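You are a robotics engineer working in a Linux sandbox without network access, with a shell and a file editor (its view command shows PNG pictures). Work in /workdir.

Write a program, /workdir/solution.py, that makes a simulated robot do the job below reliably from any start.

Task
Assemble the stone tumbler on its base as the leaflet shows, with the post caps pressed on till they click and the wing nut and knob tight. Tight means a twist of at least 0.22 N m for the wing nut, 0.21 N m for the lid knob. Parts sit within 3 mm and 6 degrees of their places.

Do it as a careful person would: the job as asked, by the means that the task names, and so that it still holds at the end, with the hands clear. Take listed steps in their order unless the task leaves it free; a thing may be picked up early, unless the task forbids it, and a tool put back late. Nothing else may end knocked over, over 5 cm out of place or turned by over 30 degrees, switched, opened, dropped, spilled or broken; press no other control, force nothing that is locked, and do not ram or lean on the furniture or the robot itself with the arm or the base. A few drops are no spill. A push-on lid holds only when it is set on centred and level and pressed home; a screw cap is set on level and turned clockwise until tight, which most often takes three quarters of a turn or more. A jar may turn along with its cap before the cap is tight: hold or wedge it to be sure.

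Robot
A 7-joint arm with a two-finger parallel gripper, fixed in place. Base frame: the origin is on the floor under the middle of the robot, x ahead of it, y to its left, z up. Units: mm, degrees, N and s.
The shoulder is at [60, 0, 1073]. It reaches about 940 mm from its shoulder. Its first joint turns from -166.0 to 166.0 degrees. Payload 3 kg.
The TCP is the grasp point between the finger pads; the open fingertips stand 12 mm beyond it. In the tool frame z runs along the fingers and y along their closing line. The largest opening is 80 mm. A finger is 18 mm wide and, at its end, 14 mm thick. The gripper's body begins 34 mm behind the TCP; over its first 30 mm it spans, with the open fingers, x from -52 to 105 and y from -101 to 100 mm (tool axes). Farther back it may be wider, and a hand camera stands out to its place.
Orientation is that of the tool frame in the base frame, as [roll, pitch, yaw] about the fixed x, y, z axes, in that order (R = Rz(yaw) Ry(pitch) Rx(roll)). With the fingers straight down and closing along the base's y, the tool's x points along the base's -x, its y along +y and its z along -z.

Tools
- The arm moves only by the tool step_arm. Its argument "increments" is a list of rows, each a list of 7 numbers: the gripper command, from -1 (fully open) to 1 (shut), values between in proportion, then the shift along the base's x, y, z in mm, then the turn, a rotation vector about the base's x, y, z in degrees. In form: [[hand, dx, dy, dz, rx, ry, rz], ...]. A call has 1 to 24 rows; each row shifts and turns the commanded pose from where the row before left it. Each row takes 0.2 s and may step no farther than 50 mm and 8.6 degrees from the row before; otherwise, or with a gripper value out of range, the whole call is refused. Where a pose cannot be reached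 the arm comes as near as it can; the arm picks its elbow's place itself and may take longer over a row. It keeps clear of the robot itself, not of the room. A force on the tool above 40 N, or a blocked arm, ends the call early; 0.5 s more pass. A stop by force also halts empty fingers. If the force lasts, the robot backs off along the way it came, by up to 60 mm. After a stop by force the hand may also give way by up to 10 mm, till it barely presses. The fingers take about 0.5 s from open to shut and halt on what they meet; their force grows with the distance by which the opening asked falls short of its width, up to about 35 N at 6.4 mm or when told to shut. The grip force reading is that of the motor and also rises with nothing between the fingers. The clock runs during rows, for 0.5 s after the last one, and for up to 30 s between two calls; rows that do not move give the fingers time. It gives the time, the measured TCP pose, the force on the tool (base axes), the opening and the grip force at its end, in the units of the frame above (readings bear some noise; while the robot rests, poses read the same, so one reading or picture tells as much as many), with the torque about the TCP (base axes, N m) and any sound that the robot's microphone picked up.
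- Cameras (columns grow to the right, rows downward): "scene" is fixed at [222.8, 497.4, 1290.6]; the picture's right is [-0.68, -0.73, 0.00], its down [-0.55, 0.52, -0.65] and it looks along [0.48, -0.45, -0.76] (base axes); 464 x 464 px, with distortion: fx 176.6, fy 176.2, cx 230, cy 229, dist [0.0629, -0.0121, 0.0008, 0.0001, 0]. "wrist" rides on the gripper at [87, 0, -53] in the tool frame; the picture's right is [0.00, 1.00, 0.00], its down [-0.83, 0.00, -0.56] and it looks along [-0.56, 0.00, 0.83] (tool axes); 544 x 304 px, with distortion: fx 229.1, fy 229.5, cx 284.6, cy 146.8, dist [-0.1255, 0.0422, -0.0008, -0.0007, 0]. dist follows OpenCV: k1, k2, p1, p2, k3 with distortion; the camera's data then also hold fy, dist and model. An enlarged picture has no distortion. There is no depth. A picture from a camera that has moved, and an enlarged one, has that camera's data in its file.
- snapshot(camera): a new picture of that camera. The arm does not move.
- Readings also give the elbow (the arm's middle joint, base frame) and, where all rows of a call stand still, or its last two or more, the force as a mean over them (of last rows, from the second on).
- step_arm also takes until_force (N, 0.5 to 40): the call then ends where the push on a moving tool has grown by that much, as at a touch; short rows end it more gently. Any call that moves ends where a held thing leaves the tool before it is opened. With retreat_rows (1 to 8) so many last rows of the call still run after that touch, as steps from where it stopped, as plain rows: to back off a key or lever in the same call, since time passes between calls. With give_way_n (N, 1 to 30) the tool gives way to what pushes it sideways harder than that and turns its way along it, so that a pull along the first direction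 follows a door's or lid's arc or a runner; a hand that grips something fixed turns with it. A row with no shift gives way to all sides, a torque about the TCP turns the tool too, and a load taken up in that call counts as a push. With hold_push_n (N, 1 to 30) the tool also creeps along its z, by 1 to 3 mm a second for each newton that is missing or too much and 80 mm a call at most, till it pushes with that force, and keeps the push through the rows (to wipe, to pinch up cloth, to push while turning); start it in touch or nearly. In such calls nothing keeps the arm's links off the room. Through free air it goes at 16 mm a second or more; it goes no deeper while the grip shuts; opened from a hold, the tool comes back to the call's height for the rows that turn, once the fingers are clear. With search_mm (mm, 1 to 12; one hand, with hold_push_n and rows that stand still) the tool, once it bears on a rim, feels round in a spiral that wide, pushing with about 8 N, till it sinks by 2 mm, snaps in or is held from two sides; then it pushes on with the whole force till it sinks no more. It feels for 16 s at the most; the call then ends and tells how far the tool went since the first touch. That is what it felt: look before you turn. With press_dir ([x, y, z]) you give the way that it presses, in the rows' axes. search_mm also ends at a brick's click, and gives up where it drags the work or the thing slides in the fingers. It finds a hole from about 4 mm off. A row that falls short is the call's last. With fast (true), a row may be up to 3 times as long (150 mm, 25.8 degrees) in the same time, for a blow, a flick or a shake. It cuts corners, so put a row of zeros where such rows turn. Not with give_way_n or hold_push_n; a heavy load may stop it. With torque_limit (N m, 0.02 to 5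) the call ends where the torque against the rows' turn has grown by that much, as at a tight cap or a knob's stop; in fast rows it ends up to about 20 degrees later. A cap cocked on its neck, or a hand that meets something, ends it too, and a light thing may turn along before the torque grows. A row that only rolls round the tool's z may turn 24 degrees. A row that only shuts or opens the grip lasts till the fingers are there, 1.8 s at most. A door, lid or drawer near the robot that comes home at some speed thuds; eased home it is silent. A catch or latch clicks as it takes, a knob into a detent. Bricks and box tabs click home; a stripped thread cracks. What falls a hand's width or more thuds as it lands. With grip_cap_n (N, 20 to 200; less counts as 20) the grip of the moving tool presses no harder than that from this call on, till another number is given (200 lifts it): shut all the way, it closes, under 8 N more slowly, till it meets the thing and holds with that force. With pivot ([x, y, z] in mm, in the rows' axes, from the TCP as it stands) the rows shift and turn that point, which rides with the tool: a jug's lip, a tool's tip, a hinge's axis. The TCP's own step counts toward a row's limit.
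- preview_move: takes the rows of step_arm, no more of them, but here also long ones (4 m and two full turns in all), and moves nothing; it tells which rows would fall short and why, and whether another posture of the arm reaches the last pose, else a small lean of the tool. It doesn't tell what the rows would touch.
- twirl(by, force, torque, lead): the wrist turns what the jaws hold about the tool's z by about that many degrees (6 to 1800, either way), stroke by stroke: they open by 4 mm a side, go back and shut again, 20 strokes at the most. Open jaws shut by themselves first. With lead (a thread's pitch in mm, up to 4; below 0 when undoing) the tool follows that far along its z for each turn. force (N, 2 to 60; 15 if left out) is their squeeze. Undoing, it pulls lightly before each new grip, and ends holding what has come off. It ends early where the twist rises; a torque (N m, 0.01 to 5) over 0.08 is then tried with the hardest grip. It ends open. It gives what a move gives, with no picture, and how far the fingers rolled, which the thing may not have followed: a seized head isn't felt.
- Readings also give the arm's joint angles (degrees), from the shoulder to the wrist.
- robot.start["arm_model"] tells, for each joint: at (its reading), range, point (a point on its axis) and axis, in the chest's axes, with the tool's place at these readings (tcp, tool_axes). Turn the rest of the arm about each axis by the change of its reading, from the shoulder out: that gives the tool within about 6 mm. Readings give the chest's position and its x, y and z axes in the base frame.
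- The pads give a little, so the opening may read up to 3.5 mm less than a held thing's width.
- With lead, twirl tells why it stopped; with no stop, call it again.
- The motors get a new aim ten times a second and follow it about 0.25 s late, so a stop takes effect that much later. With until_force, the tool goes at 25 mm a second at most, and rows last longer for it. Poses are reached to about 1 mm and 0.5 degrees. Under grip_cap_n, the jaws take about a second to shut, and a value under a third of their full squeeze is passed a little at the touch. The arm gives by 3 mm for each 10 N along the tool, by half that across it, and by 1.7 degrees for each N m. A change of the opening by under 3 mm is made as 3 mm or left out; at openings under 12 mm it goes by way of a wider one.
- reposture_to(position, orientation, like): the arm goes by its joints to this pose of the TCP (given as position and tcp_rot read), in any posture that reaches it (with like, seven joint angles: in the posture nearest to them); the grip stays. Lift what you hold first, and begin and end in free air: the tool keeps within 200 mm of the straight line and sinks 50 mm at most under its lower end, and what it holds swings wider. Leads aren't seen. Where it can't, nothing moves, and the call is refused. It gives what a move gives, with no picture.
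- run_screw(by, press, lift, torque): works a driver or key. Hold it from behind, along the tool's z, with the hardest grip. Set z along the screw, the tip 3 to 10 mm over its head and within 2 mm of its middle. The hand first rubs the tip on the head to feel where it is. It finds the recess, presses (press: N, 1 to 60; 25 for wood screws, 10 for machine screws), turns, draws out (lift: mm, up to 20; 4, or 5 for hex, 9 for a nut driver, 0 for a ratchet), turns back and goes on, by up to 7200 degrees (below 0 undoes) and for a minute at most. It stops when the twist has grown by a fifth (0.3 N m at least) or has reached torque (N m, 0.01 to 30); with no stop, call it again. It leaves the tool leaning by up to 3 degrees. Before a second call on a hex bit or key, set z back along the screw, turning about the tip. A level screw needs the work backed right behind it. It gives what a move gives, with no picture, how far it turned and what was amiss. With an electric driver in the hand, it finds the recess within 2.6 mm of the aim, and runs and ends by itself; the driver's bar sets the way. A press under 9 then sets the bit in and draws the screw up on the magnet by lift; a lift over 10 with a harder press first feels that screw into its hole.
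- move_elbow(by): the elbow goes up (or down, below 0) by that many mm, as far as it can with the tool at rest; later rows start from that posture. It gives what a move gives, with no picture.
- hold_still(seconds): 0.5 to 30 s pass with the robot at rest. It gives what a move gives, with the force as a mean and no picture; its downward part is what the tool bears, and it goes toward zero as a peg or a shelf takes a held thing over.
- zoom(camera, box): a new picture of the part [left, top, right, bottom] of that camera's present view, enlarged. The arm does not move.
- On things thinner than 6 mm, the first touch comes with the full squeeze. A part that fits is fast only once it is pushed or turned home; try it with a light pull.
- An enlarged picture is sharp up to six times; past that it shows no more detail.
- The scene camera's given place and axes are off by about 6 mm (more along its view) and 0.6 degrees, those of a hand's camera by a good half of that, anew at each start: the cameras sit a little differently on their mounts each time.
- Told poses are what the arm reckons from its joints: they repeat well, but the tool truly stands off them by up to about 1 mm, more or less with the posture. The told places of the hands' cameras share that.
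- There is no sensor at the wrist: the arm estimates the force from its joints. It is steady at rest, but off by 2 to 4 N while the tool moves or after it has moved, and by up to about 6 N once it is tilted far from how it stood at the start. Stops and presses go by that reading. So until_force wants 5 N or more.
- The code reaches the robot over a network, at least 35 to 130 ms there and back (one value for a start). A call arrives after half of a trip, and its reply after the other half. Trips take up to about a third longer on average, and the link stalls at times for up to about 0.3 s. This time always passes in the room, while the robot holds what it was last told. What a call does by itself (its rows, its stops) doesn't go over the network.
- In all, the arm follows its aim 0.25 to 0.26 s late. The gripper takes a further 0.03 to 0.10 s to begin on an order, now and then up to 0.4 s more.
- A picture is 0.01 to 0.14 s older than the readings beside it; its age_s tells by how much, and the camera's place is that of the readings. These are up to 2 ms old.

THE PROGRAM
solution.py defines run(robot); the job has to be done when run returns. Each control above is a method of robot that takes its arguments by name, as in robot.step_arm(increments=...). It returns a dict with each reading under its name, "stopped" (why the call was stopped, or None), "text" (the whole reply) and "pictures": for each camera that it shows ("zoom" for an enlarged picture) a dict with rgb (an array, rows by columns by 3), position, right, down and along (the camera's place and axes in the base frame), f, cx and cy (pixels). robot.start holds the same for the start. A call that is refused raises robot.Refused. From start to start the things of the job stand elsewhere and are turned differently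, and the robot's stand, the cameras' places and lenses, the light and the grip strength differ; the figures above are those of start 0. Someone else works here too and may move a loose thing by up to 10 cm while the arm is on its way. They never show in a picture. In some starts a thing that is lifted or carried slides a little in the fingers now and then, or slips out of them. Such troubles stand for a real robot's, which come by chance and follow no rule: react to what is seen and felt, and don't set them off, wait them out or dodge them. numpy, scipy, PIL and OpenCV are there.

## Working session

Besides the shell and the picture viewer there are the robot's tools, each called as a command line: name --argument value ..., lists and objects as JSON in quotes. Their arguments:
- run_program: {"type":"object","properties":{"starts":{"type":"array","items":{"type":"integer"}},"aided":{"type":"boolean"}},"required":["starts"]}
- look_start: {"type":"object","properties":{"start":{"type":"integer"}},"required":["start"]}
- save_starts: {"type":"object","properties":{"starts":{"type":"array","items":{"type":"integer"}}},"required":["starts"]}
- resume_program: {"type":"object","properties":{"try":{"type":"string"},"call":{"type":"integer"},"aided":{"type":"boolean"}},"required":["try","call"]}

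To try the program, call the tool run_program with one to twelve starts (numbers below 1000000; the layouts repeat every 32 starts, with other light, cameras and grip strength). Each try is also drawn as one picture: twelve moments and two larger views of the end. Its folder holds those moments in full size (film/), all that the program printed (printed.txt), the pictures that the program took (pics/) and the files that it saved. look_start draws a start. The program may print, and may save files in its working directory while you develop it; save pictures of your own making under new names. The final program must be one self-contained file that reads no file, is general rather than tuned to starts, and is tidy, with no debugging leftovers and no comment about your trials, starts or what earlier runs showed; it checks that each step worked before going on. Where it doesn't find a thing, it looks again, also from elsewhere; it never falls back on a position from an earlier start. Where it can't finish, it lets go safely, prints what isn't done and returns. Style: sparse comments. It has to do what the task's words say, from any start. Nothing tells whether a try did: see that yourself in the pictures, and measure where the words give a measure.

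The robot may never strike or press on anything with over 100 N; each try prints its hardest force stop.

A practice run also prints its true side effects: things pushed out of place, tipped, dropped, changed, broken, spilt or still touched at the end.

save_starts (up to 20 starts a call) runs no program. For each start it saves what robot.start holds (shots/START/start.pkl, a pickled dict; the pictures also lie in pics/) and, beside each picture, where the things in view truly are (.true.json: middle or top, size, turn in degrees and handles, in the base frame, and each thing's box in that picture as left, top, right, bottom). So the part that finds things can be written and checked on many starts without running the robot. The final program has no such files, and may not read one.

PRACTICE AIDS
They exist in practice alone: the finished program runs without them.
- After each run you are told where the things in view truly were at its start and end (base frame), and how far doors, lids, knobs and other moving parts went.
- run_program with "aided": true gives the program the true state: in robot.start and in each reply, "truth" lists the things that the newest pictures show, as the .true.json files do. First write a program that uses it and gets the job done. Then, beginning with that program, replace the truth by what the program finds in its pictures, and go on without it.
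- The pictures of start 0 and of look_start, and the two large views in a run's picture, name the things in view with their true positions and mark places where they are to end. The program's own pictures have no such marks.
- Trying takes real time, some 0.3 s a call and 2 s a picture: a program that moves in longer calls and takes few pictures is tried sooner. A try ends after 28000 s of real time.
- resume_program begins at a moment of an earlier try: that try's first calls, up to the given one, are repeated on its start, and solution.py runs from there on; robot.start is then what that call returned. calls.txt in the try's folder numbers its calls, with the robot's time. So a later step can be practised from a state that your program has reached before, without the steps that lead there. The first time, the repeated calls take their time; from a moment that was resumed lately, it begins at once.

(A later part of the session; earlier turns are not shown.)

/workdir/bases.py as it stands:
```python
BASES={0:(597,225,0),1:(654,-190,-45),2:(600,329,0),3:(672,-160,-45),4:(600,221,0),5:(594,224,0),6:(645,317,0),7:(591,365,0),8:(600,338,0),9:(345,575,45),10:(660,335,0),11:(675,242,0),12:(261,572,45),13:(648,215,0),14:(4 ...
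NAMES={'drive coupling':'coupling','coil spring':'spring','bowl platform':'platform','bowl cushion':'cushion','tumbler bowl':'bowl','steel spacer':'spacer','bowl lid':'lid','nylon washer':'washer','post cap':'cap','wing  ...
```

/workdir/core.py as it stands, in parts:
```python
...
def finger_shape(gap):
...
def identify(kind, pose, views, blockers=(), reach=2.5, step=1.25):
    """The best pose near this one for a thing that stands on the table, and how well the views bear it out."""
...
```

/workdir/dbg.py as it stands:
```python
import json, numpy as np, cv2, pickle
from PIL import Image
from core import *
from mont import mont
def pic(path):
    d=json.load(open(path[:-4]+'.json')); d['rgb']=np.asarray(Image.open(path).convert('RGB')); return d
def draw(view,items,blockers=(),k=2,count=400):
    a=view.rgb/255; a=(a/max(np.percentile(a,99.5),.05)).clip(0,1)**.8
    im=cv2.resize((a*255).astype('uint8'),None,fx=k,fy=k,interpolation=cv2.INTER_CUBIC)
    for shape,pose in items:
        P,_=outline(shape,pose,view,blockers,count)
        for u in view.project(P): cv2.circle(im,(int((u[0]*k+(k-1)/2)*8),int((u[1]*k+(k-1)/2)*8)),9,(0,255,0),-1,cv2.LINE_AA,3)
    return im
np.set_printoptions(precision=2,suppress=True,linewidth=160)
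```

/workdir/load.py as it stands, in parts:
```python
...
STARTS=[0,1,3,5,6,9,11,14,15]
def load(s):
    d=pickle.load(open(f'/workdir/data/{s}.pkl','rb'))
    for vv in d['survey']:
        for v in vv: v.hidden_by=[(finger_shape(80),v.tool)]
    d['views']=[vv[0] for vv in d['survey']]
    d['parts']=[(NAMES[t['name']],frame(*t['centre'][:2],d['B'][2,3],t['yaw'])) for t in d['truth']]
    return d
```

View /workdir/v.png

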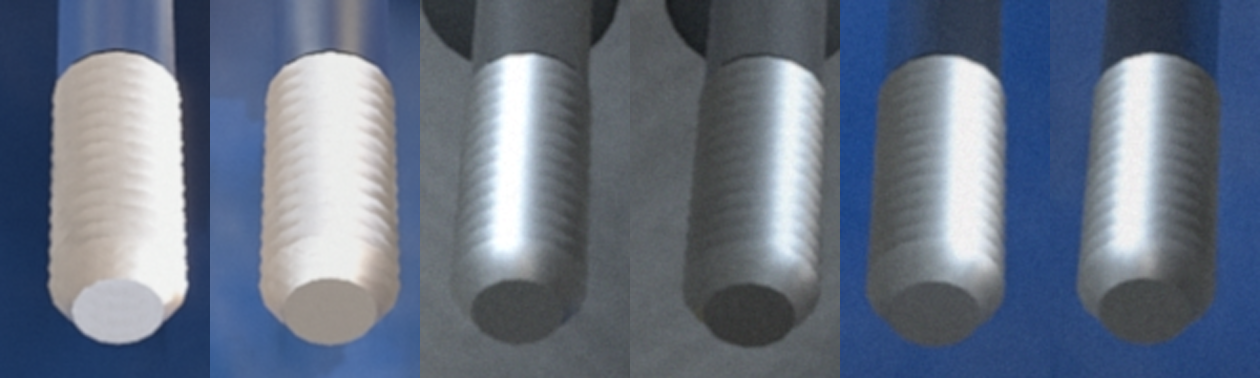

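resume_program --try "031_start5" --call 523 --aided true

```text
start 5: the program ran to its end; ended at 1378 s after 298 calls; force stops 0; side effects: none; picture: runs/035_start5/film.png
truly, at the start (base frame, mm): drive coupling middle [775.0, 210.0, 746.0], turned 96.0 degrees; coil spring middle [501.0, 362.0, 747.0], turned -132.0 degrees; coil spring middle [741.0, 254.0, 747.0], turned -86.0 degrees; coil spring middle [684.0, 109.0, 747.0], turned -136.0 degrees; coil spring middle [727.0, 196.0, 747.0], turned -52.0 degrees; bowl platform middle [645.0, -65.0, 794.0], turned 176.0 degrees; bowl cushion middle [513.0, -31.0, 735.0], turned 5.0 degrees; tumbler bowl middle [692.0, 411.0, 767.0], turned 65.0 degrees; steel spacer middle [499.0, 84.0, 735.0], turned -111.0 degrees; bowl lid middle [452.0, 556.0, 744.0], turned -98.0 degrees; nylon washer middle [415.0, 318.0, 735.0], turned -85.0 degrees; post cap middle [558.0, 350.0, 740.0], turned 46.0 degrees; post cap middle [410.0, 197.0, 740.0], turned 161.0 degrees; post cap middle [458.0, 229.0, 740.0], turned -144.0 degrees; post cap middle [398.0, 19.0, 740.0], turned -121.0 degrees; wing nut middle [437.0, -52.0, 739.0], turned -147.0 degrees
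truly, at the end (base frame, mm): bowl platform middle [598.0, 225.0, 878.0], turned 179.0 degrees; tumbler bowl middle [598.0, 225.0, 866.0], turned -103.0 degrees; steel spacer middle [598.0, 225.0, 874.0], turned -144.0 degrees; bowl lid middle [452.0, 556.0, 744.0], turned -98.0 degrees; nylon washer middle [415.0, 318.0, 735.0], turned -85.0 degrees; post cap middle [648.0, 275.0, 829.0], turned 171.0 degrees; post cap middle [548.0, 175.0, 829.0], turned -143.0 degrees; post cap middle [548.0, 275.0, 829.0], turned -149.0 degrees; wing nut middle [598.0, 225.0, 888.0], turned 4.0 degrees; leaflet middle [930.0, 479.0, 863.0], turned -88.0 degrees
```

```bash
cd /workdir; grep -v "^   #\|^down\|^shut" runs/035_start5/log.txt | sed -e 's/gap=.*gf=/gf=/' -e 's/t=[0-9]* p=//' | cut -c1-200
```

```text
  rod [-0.92 -1.77] 0.56 0.36
  rod [-0.21 -0.22] 0.55 0.35
  rod at [-0.85 -1.76]
  nut 154.93 29.14 0.56 0.54
  nut 154.78 28.76 0.57 0.39
stroke 0 [594.65 232.09 895.38] yaw=-67.5 F=[ 2.14  3.46 -2.87] M=[-0.35, -0.1, -0.16] gf=37.7 
   Mz [-0.18 -0.18 -0.16 -0.17]
open [594.65 232.1  895.38] yaw=-67.4 F=[ 1.98  2.16 -3.28] M=[-0.35, -0.1, -0.14] gf=0.1 
  nut 154.26 -49.60 0.52 0.51
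stroke 1 [594.75 232.39 895.18] yaw=-67.4 F=[ 1.91  3.47 -3.51] M=[-0.4, -0.15, -0.16] gf=37.9 
   Mz [-0.17 -0.18 -0.16 -0.16]
open [594.75 232.29 895.18] yaw=-67.4 F=[ 1.6   2.58 -3.54] M=[-0.38, -0.19, -0.11] gf=0.1 
  nut 153.74 -49.17 0.51 0.49
stroke 2 [594.45 232.59 894.97] yaw=-67.6 F=[-2.59  4.35 -1.95] M=[-0.09, -0.39, -0.04] gf=38.0 
   Mz [-0.02 -0.02 -0.02 -0.03]
open [594.65 232.2  895.17] yaw=-67.1 F=[-1.55  2.07 -2.14] M=[-0.09, -0.37, -0.05] gf=0.1 
  nut 153.20 -48.50 0.56 0.64
stroke 3 [594.15 232.59 895.08] yaw=-67.5 F=[-1.73  5.61 -1.32] M=[-0.24, -0.33, 0.13] gf=38.0 
   Mz [0.1  0.09 0.1  0.1 ]
open [594.05 232.09 895.18] yaw=-67.5 F=[ 1.19  2.37 -2.19] M=[-0.17, 0.02, -0.04] gf=0.0 
  nut 152.95 -50.11 0.53 0.41
stroke 4 [594.65 232.09 895.18] yaw=-67.4 F=[-0.84  4.13 -5.44] M=[-0.28, -0.42, -0.09] gf=37.5 
   Mz [-0.1  -0.13 -0.13 -0.12]
open [594.55 232.19 894.98] yaw=-67.4 F=[ 1.41  2.05 -3.08] M=[-0.17, -0.19, -0.17] gf=0.1 
  nut 152.54 -48.61 0.48 0.58
stroke 5 [594.05 232.59 895.48] yaw=-67.4 F=[ 2.11  3.72 -1.7 ] M=[-0.28, 0.03, -0.14] gf=37.8 
   Mz [-0.16 -0.14 -0.16 -0.16]
open [594.05 232.59 895.48] yaw=-67.4 F=[ 1.48  3.27 -1.78] M=[-0.29, 0.02, -0.1] gf=0.1 
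  nut 152.10 -49.05 0.43 0.49
stroke 6 [594.05 232.8  894.98] yaw=-67.3 F=[ 0.27  2.4  -2.98] M=[-0.23, -0.07, -0.14] gf=38.2 
   Mz [-0.16 -0.18 -0.16 -0.18]
open [594.05 232.8  894.98] yaw=-67.3 F=[ 0.54  2.4  -3.09] M=[-0.24, -0.08, -0.14] gf=0.1 
  nut 151.51 -49.51 0.45 0.37
stroke 7 [594.55 232.3  895.18] yaw=-67.0 F=[-0.52  1.36 -1.67] M=[-0.1, -0.39, -0.05] gf=38.1 
   Mz [-0.03 -0.04 -0.01 -0.02]
open [593.55 232.9  895.18] yaw=-67.0 F=[-1.27  2.08 -2.26] M=[-0.19, -0.34, -0.03] gf=0.0 
  nut 151.51 -47.15 0.55 0.67
stroke 8 [594.15 232.4  895.08] yaw=-67.2 F=[ 2.7   0.91 -2.89] M=[-0.17, -0.23, 0.0] gf=38.1 
   Mz [-0.02 -0.04 -0.01 -0.03]
open [594.05 232.6  895.08] yaw=-67.2 F=[-0.92  1.16 -2.27] M=[-0.17, -0.38, 0.09] gf=0.0 
  nut 151.10 -48.15 0.46 0.58
stroke 9 [594.35 232.6  895.38] yaw=-67.3 F=[ 4.53  2.59 -2.25] M=[-0.05, -0.21, -0.09] gf=38.7 
   Mz [-0.19 -0.16 -0.15 -0.15]
open [594.35 232.6  895.38] yaw=-67.2 F=[ 1.02  2.52 -2.86] M=[-0.28, -0.13, -0.13] gf=0.0 
  nut 150.43 -47.57 0.51 0.69
stroke 10 [593.95 232.4  895.08] yaw=-67.0 F=[ 2.23  2.12 -1.75] M=[-0.26, -0.3, -0.11] gf=37.8 
   Mz [-0.16 -0.13 -0.14 -0.14]
open [593.65 232.6  895.48] yaw=-67.0 F=[ 0.51  2.55 -3.71] M=[-0.17, -0.04, -0.13] gf=0.1 
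  nut 149.78 -48.98 0.47 0.44
stroke 11 [590.73 220.12 895.18] yaw=38.3 F=[-1.   2.2 -2.9] M=[0.08, -0.08, -0.16] gf=38.3 stopped in row 12: the force on the tool changed by as much 
   Mz [-0.21 -0.2  -0.2  -0.18]
open [590.93 219.72 895.28] yaw=38.5 F=[-1.13  1.52 -2.96] M=[0.13, -0.19, -0.12] gf=0.0 
   Mz [-0.14 -0.13 -0.17 -0.13]
  nut 149.58 56.06 0.41 0.32
stroke 12 [595.05 231.8  895.88] yaw=-67.3 F=[-0.71  4.67 -1.73] M=[0.1, -0.19, 0.13] gf=38.2 
   Mz [0.11 0.09 0.12 0.11]
   truth [('acer', [598.0, 224.0, 874.0], -123.0), (' cap', [648.0, 275.0, 830.0], 171.0), (' cap', [548.0, 275.0, 830.0], -149.0), (' nut', [598.0, 224.0, 889.0], -48.0)]
creep [596.27 232.24 896.08] yaw=-77.1 F=[ 0.71  5.04 -1.89] M=[-0.12, -0.37, 0.0] gf=37.9 
   Mz [-0.01 -0.04 -0.   -0.02] -0.02
   truth [('acer', [598.0, 224.0, 874.0], -123.0), (' nut', [597.0, 224.0, 889.0], -58.0)]
creep [597.66 232.4  895.78] yaw=-87.0 F=[-1.94  4.4  -2.78] M=[-0.29, -0.15, 0.03] gf=38.1 
   Mz [0.02 0.04 0.03 0.01] 0.02
   truth [('acer', [598.0, 224.0, 874.0], -123.0), (' nut', [597.0, 224.0, 889.0], -67.0)]
open [598.16 232.   896.27] yaw=-86.8 F=[ 0.55  2.48 -1.64] M=[-0.2, 0.08, 0.01] gf=0.1 
   Mz [0.   0.   0.01 0.02]
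  nut 149.27 -67.06 0.47 0.56
stroke 13 [594.75 233.5  895.58] yaw=-66.8 F=[-1.76  7.21 -1.88] M=[0.05, -0.07, 0.01] gf=37.9 
   Mz [-0.02 -0.04 -0.06 -0.05]
   truth [('acer', [598.0, 224.0, 874.0], -124.0), (' cap', [648.0, 275.0, 829.0], 171.0), (' cap', [548.0, 275.0, 830.0], -149.0), (' nut', [598.0, 224.0, 888.0], 133.0)]
creep [596.17 233.95 895.88] yaw=-76.4 F=[ 2.41  5.33 -2.42] M=[0.07, -0.07, 0.16] gf=38.2 
   Mz [0.07 0.08 0.06 0.11] 0.08
   truth [('acer', [598.0, 224.0, 874.0], -125.0), (' nut', [598.0, 224.0, 888.0], 123.0)]
creep [597.96 234.11 895.78] yaw=-86.3 F=[3.92 6.29 0.3 ] M=[0.08, -0.3, 0.06] gf=38.1 
   Mz [-0.06 -0.07 -0.09 -0.07] -0.07
   truth [('acer', [598.0, 224.0, 874.0], -126.0), (' nut', [598.0, 224.0, 888.0], 113.0)]
open [597.96 234.01 895.88] yaw=-86.5 F=[ 0.49  1.73 -2.14] M=[-0.07, -0.17, -0.18] gf=0.1 
   Mz [-0.18 -0.19 -0.17 -0.19]
  nut 149.23 -65.75 0.54 0.50
   ! 231 step_arm stopped in row 6: the torque grew by the amount asked; the commanded pose is now the measured one  [593.4, 214.9, 895.3] []
stroke 14 [593.12 215.89 895.68] yaw=61.8 F=[-0.2  2.5 -3.3] M=[0.15, -0.11, -0.11] gf=38.5 stopped in row 6: the torque grew by the amount asked; the c
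   Mz [-0.19 -0.17 -0.16 -0.17]
   truth [('acer', [598.0, 225.0, 874.0], -126.0), (' cap', [648.0, 175.0, 829.0], 137.0), (' cap', [648.0, 275.0, 829.0], 171.0), (' cap', [548.0, 175.0, 829.0], -143.0), (' cap', [548.0, 275.0, 829.
creep [591.78 217.42 895.68] yaw=52.5 F=[-4.13 -0.38 -0.83] M=[0.29, -0.04, 0.32] gf=38.0 
   Mz [0.18 0.16 0.13 0.12] 0.15
   truth [('acer', [598.0, 225.0, 874.0], -128.0), (' nut', [598.0, 225.0, 888.0], 72.0)]
creep [590.66 218.73 895.68] yaw=42.5 F=[-3.51  0.16 -3.11] M=[0.26, -0.04, 0.25] gf=38.4 
   Mz [0.15 0.1  0.08 0.07] 0.10
   truth [('acer', [598.0, 225.0, 874.0], -129.0), (' nut', [598.0, 225.0, 888.0], 62.0)]
creep [589.73 220.4  895.58] yaw=32.7 F=[-0.93  0.33 -1.45] M=[0.3, -0.01, 0.41] gf=37.8 
   Mz [0.27 0.24 0.22 0.14] 0.22
   truth [('acer', [598.0, 225.0, 874.0], -131.0), (' nut', [598.0, 225.0, 888.0], 53.0)]
creep [589.3  221.85 895.68] yaw=22.8 F=[-2.07  0.87 -5.16] M=[0.52, -0.15, 0.35] gf=38.1 
   Mz [0.24 0.17 0.16 0.18] 0.19
   truth [('acer', [598.0, 225.0, 874.0], -132.0), (' nut', [598.0, 225.0, 888.0], 43.0)]
creep [589.26 223.37 895.78] yaw=13.0 F=[-2.1   0.09 -2.75] M=[0.54, -0.22, 0.51] gf=38.4 
   Mz [0.43 0.38 0.34 0.31] 0.37
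   truth [('acer', [598.0, 225.0, 874.0], -134.0), (' nut', [598.0, 225.0, 888.0], 33.0)]
creep [589.4  225.06 895.98] yaw=3.1 F=[-1.77  0.76 -1.05] M=[0.51, -0.4, 0.54] gf=38.2 
   Mz [0.45 0.39 0.33 0.28] 0.36
   truth [('acer', [598.0, 225.0, 874.0], -136.0), (' nut', [598.0, 225.0, 888.0], 24.0)]
creep [590.12 226.23 896.08] yaw=-6.8 F=[ 0.46 -1.44 -2.49] M=[0.53, -0.31, 0.57] gf=38.1 
   Mz [0.57 0.53 0.52 0.51] 0.53
   truth [('acer', [598.0, 225.0, 874.0], -138.0), (' nut', [598.0, 225.0, 888.0], 16.0)]
creep [590.41 226.87 896.18] yaw=-16.9 F=[ 4.34  0.22 -1.3 ] M=[0.31, -0.09, 0.58] gf=38.1 
   Mz [0.49 0.48 0.44 0.44] 0.46
   truth [('acer', [598.0, 225.0, 874.0], -141.0), (' nut', [598.0, 225.0, 888.0], 8.0)]
creep [591.78 227.21 896.18] yaw=-27.0 F=[ 4.29 -2.12 -2.18] M=[0.2, -0.2, 0.63] gf=37.9 
   Mz [0.58 0.58 0.58 0.6 ] 0.58
   truth [('acer', [598.0, 225.0, 874.0], -144.0), (' nut', [598.0, 225.0, 888.0], 4.0)]
open [590.49 228.49 895.97] yaw=-27.9 F=[ 1.71  1.73 -1.63] M=[-0.08, 0.01, -0.02] gf=0.0 
   Mz [-0.07 -0.05 -0.05 -0.04]
  nut 148.91 -1.48 0.43 0.30
   truth [('acer', [598.0, 225.0, 874.0], -144.0), (' cap', [648.0, 275.0, 829.0], 171.0), (' cap', [548.0, 175.0, 829.0], -143.0), (' cap', [548.0, 275.0, 829.0], -149.0), (' nut', [598.0, 225.0, 888
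real 789 {'hold_still': [129, 268.90000000000015], 'snapshot': [18, 12.999999999999998], 'step_arm': [132, 484.0], 'zoom': [19, 10.0]}
```

```bash
cd /workdir && cut -c1-230 runs/032_start5/log.txt | grep -v "sight\|crossing\|found\|   #" | head -70; grep "^creep\|^stroke 14" runs/035_start5/log.txt | tail -10 | sed 's/.*yaw/yaw/' | cut -c1-100; cat t6.py; cat load.py; grep -h -o "gf=3[0-9.]*\|gripper_force: [0-9.]*" runs/03[0-3]*/printed.txt | sort | uniq -c | tail
```

```text
guess [597.07 225.93 730.     0.     0.    88.62] 0.11 0.36
guess [280.99 280.01 730.     0.     0.    91.62] 0.11 0.24
guess [276. 424. 730.   0.   0.   9.] 0.07 0.18
wrist [596.93 219.93 730.     0.     0.    91.62] 0.29
cal [  2.26   1.28   9.69  -0.34   0.     0.28 599.11 225.69 729.43   0.03] 3.02 1.20 []
cal [  2.26   1.94   8.75  -0.32  -0.01   0.34 599.06 225.7  730.48  -0.03] 3.55 1.20 [-0.73  0.65  0.05 -0.61  0.65  0.01]
  gap 18.00 [1.97 2.11 0.74]
  held [ 0.    0.31 -0.68 -0.   -0.   -0.  ] 0.80 0.51
  held [ 0.    0.07 -0.53 -0.   -0.   -0.  ] 0.80 0.55
  touch 56.80 [-1.5 -0.4 -0.1]
  touch 56.70 [-0.4  0.4  0.8]
   ! 44 step_arm stopped in row 3: it sank and bears again, or is held from two sides; the commanded pose is now the measured one  [649.0, 275.2, 809.7] []
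  search t: 77.3
position: [649.0, 275.2, 809.7]
tcp_rot: [179.7, 0.1, -99.9]
ft_force: [1.8, 1.5, 0.0]
mean force: [-0.65, 0.38, 3.06]
moment: [0.17, 0.07, 0.07]
finger_gap: 17.4
gripper_force: 37.8
joint angles: [9.4, 40.1, 16.7, 103.0, -16.5, 39.6, -44.9]
elbow: [317.1, 65.8, 1264.2]
joints allow a turn about the tool's z of: [200.0, -180.0]
the tool went since the first touch: [-4.1, 0.5, -52.3]
chest position: [0.1, 0.2, 1073.0]
chest axes: [[1.0, 0.0, 0.0], [0.0, 1.0, 0.0], [0.0, 0.0, 1.0]]
stopped in row 3: it sank and bears again, or is held from two sides; the commanded pose is now the measured one dict_keys(['stopped', 'text', 't', 'position', 'tcp_rot', 'ft_force', 'mean force', 'moment', 'finger_gap', 'gripper_
END (3.5, 0) [-0.75  0.33  1.31  0.36  0.34  0.23] [-0.65  0.38  3.06]  77.30
  held [-0.   -0.23 -1.43 -0.    0.   -0.  ] 0.62 0.46
  touch 60.00 [-2.3 -0.9 -7.2]
  touch 60.00 [0.4 0.5 1.2]
   ! 54 step_arm stopped in row 3: it sank and bears again, or is held from two sides; the commanded pose is now the measured one  [647.8, 275.6, 812.4] []
  search t: 97.2
position: [647.8, 275.6, 812.4]
tcp_rot: [-179.7, 0.4, -100.2]
ft_force: [-0.2, 3.0, -1.1]
mean force: [0.18, 1.59, 3.89]
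moment: [-0.22, -0.11, 0.04]
finger_gap: 17.4
gripper_force: 38.1
joint angles: [9.5, 39.4, 16.6, 103.9, -16.7, 38.6, -44.3]
elbow: [314.0, 65.8, 1266.9]
joints allow a turn about the tool's z of: [200.0, -190.0]
the tool went since the first touch: [-1.5, 4.6, -53.1]
chest position: [0.1, 0.2, 1073.0]
chest axes: [[1.0, 0.0, 0.0], [0.0, 1.0, 0.0], [0.0, 0.0, 1.0]]
stopped in row 3: it sank and bears again, or is held from two sides; the commanded pose is now the measured one dict_keys(['stopped', 'text', 't', 'position', 'tcp_rot', 'ft_force', 'mean force', 'moment', 'finger_gap', 'gripper_
  touch 7.00 [ 0.02 -0.39 -4.39]
the spring does not go onto its place
END (0, -4.5) [-1.08  1.12  4.    0.54 -0.4  -0.07] [ 0.2  1.2 -0.5]  99.00
  held [-0.   -0.15 -4.05 -0.    0.   -0.  ] 0.61 0.53
  seated [-0.09  0.09 -0.4  -0.  ] 0.86 0.69
  gap 17.10 [0.33 1.45 1.59]
  held [ 0.    0.08  0.1   0.   -0.   -0.  ] 0.81 0.48
  held [-0.    0.14  0.07  0.    0.    0.  ] 0.49 0.40
  touch 16.40 [ 0.4  0.3 -0.4]
  touch 16.40 [-0.6 -0.5  0.8]
   ! 79 step_arm stopped in row 3: it sank and bears again, or is held from two sides; the commanded pose is now the measured one snap [547.9, 274.8, 835.6] []
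  search t: 139.1
position: [547.9, 274.8, 835.6]
tcp_rot: [-179.7, 0.2, -110.1]
ft_force: [0.0, 1.7, -0.7]
mean force: [-0.24, 1.12, 5.26]
moment: [0.18, -0.22, 0.07]
finger_gap: 17.1
gripper_force: 38.1
joint angles: [-7.8, 29.7, 36.1, 123.9, -30.6, 35.0, -19.7]
elbow: [279.0, 19.1, 1315.1]
joints allow a turn about the tool's z of: [200.0, -210.0]
the tool went since the first touch: [-4.6, -0.5, -13.6]
yaw=61.8 F=[-0.2  2.5 -3.3] M=[0.15, -0.11, -0.11] gap=16.8 gf=38.5 stopped in row 6: the torque gre
yaw=52.5 F=[-4.13 -0.38 -0.83] M=[0.29, -0.04, 0.32] gap=16.8 gf=38.0 
yaw=42.5 F=[-3.51  0.16 -3.11] M=[0.26, -0.04, 0.25] gap=16.8 gf=38.4 
yaw=32.7 F=[-0.93  0.33 -1.45] M=[0.3, -0.01, 0.41] gap=16.8 gf=37.8 
yaw=22.8 F=[-2.07  0.87 -5.16] M=[0.52, -0.15, 0.35] gap=17.1 gf=38.1 
yaw=13.0 F=[-2.1   0.09 -2.75] M=[0.54, -0.22, 0.51] gap=17.1 gf=38.4 
yaw=3.1 F=[-1.77  0.76 -1.05] M=[0.51, -0.4, 0.54] gap=17.1 gf=38.2 
yaw=-6.8 F=[ 0.46 -1.44 -2.49] M=[0.53, -0.31, 0.57] gap=18.3 gf=38.1 
yaw=-16.9 F=[ 4.34  0.22 -1.3 ] M=[0.31, -0.09, 0.58] gap=18.9 gf=38.1 
yaw=-27.0 F=[ 4.29 -2.12 -2.18] M=[0.2, -0.2, 0.63] gap=20.7 gf=37.9 
from load import *
import sys,time
N={'spring':4,'cap':4}
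R={k:([],[]) for k in LOOKS}
for s in STARTS:
    d=load(s); t=time.time(); bl=[(SHAPES['base'],d['B'])]; mid=d['B']@frame(-50,0)
    for k in LOOKS:
        if k=='base': continue
        tr=[p for kk,p in d['parts'] if kk==k]; hit=0
        for p,s1 in likely_places(k,d['views'],mid,(270,480),N.get(k,1)+4):
            q,sc,c=identify(k,p,d['views'],bl)
            near=min([(apart(q,x),kk) for kk,x in d['parts']+[('base',d['B'])]]); ok=any(apart(q,x)<4 for x in tr) or(not tr and c>.5 and near[0]>20)
            R[k][0 if ok else 1].append((round(sc*c**.5,2),round(s1,2),round(sc,2),round(c,2),s,near[1] if near[0]<(100 if near[1] in('base','bowl','lid','platform') else 20) else '-',round(near[0]))); hit+=ok
        if hit<len(tr): print('MISS',s,k)
    print(s,round(time.time()-t),end='; ')
for k,(a,b) in R.items():
    if a: print('\n',k,'true',*[' '.join(map(str,x))+' |' for x in sorted(a)[:3]],'\n   false',*[' '.join(map(str,x))+' |' for x in sorted(b)[::-1][:6]],end='')
from dbg import *
from bases import NAMES
STARTS=[0,1,3,5,6,9,11,14,15]
def load(s):
    d=pickle.load(open(f'/workdir/data/{s}.pkl','rb'))
    for vv in d['survey']:
        for v in vv: v.hidden_by=[(finger_shape(80),v.tool)]
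    d['views']=[vv[0] for vv in d['survey']]
    d['parts']=[(NAMES[t['name']],frame(*t['centre'][:2],d['B'][2,3],t['yaw'])) for t in d['truth']]
    return d
```

```bash
cd /workdir && cat > t15.py <<'E'
from load import *
for s in STARTS:
    d=load(s); bl=[(SHAPES['base'],d['B'])]; P=dict(d['parts']); out=[]
    for place in ('spacer','washer'):
        for k in ('spacer','washer'):
            q,sc,c=identify(k,P[place],d['views'],bl); out.append(f'{k[0]}@{place[0]} {sc:.2f} {c:.2f} = {sc*c**.5:.2f}')
    print(s,' | '.join(out))
import glob
for f in ['runs/033_start13/kept.pkl']:
  for k in pickle.load(open(f,'rb')):
    if k['tag']=='table' and k['kind'] in('spacer','washer'):
        k['view'].hidden_by=[(finger_shape(round(k['gap'])),k['view'].tool)]
        print(k['kind'],[ (kk,round(identify(kk,identify(kk,k['pose'],[k['view']],(),4,1.0)[0],[k['view']],(),1,.5)[1],2)) for kk in('spacer','washer')])
E
python3 t15.py; python3 - <<'E'
import pickle,glob
for f in sorted(glob.glob('/workdir/shots/*/start.pkl'))[:1]:
    d=pickle.load(open(f,'rb')); print(d.keys())
E
grep -h "  gap " runs/030*/log.txt | head -3
```

```text
0 s@s 0.45 0.83 = 0.41 | w@s 0.37 0.17 = 0.15 | s@w 0.60 0.88 = 0.56 | w@w 0.77 0.96 = 0.75
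1 s@s 0.78 0.55 = 0.58 | w@s 0.70 0.64 = 0.56 | s@w 0.64 0.87 = 0.59 | w@w 0.85 0.99 = 0.84
3 s@s 0.72 0.95 = 0.70 | w@s 0.60 0.41 = 0.39 | s@w 0.62 0.85 = 0.57 | w@w 0.81 0.99 = 0.80
5 s@s 0.77 0.80 = 0.69 | w@s 0.68 0.26 = 0.35 | s@w 0.65 0.93 = 0.62 | w@w 0.81 0.91 = 0.77
6 s@s 0.63 0.87 = 0.59 | w@s 0.55 0.26 = 0.28 | s@w 0.61 0.92 = 0.58 | w@w 0.79 0.94 = 0.76
9 s@s 0.75 0.68 = 0.62 | w@s 0.61 0.42 = 0.40 | s@w 0.46 0.69 = 0.38 | w@w 0.67 0.64 = 0.54
11 s@s 0.78 0.79 = 0.69 | w@s 0.68 0.37 = 0.42 | s@w 0.71 0.88 = 0.66 | w@w 0.82 0.95 = 0.80
14 s@s 0.75 0.76 = 0.66 | w@s 0.65 0.32 = 0.37 | s@w 0.61 0.89 = 0.57 | w@w 0.81 0.96 = 0.79
15 s@s 0.68 0.89 = 0.65 | w@s 0.61 0.38 = 0.38 | s@w 0.66 0.87 = 0.62 | w@w 0.79 0.98 = 0.78
spacer [('spacer', np.float64(0.75)), ('washer', np.float64(0.4))]
spacer [('spacer', np.float64(0.76)), ('washer', np.float64(0.34))]
spacer [('spacer', np.float64(0.73)), ('washer', np.float64(0.4))]
spacer [('spacer', np.float64(0.76)), ('washer', np.float64(0.33))]
washer [('spacer', np.float64(0.55)), ('washer', np.float64(0.84))]
washer [('spacer', np.float64(0.41)), ('washer', np.float64(0.87))]
dict_keys(['stopped', 'text', 't', 'position', 'tcp_rot', 'ft_force', 'moment', 'finger_gap', 'gripper_force', 'joint angles', 'elbow', 'chest position', 'chest axes', 'pictures', 'arm_model'])grep: runs/030*/log.txt: No such file or directory
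```

```bash
cd /workdir && python3 - <<'E'
L=[l.split() for l in open('runs/033_start13/calls.txt')]
p=0
for l in L:
    t=float(l[1])
    if t<82 or 180<t<228 or 427<t<477: print(f'{l[0]}:{l[3][:4]} {t-p:.1f}',end=' | ')
    p=t
E
```

```text
1:zoom 0.9 | 2:zoom 0.6 | 3:zoom 0.5 | 4:step 4.3 | 5:step 3.4 | 6:snap 0.1 | 7:step 2.4 | 8:zoom 0.1 | 9:step 4.9 | 10:zoom 0.1 | 11:step 4.4 | 12:zoom 0.1 | 13:step 4.5 | 14:zoom 0.1 | 15:step 4.4 | 16:zoom 0.1 | 17:step 2.5 | 18:zoom 0.1 | 19:step 1.6 | 20:zoom 0.1 | 21:step 1.5 | 22:zoom 0.1 | 23:step 1.4 | 24:step 5.0 | 25:step 3.4 | 26:snap 0.1 | 27:step 0.8 | 28:step 3.0 | 29:snap 0.2 | 30:step 0.8 | 31:step 3.2 | 32:snap 0.1 | 33:step 0.9 | 34:step 3.2 | 35:snap 0.1 | 36:step 0.9 | 37:step 5.4 | 38:step 2.4 | 39:snap 0.1 | 40:step 0.9 | 41:step 3.2 | 42:snap 0.1 | 43:step 0.8 | 44:step 3.2 | 45:snap 0.2 | 46:step 0.8 | 47:step 3.0 | 48:snap 0.2 | 94:step 2.7 | 95:zoom 0.1 | 96:step 1.5 | 97:step 5.5 | 98:step 1.0 | 99:zoom 0.1 | 100:step 5.8 | 101:zoom 0.1 | 102:step 1.3 | 103:step 2.5 | 104:step 1.0 | 105:step 1.0 | 106:step 1.0 | 107:step 1.0 | 108:step 1.4 | 109:zoom 0.2 | 110:step 4.5 | 111:zoom 0.1 | 112:step 2.0 | 113:step 1.6 | 114:step 1.0 | 115:step 1.0 | 116:step 1.1 | 117:step 1.0 | 118:step 5.4 | 119:step 1.2 | 120:step 1.7 | 121:step 2.6 | 122:zoom 0.1 | 235:step 3.8 | 236:zoom 0.2 | 237:step 1.6 | 238:step 4.2 | 239:zoom 0.2 | 240:step 5.7 | 241:step 1.2 | 242:zoom 0.1 | 243:step 1.4 | 244:step 2.4 | 245:step 1.0 | 246:step 1.0 | 247:step 1.0 | 248:step 1.0 | 249:step 1.5 | 250:zoom 0.1 | 251:step 5.5 | 252:step 1.9 | 253:zoom 0.1 | 254:step 1.7 | 255:step 1.1 | 256:step 1.0 | 257:step 1.0 | 258:step 1.0 | 259:step 3.4 | 260:step 1.2 | 261:step 1.2 | 262:step 1.2 | 263:step 1.3 | 264:step 1.4 | 265:step 1.2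 | 266:step 2.8 | 267:zoom 0.1 | 
```

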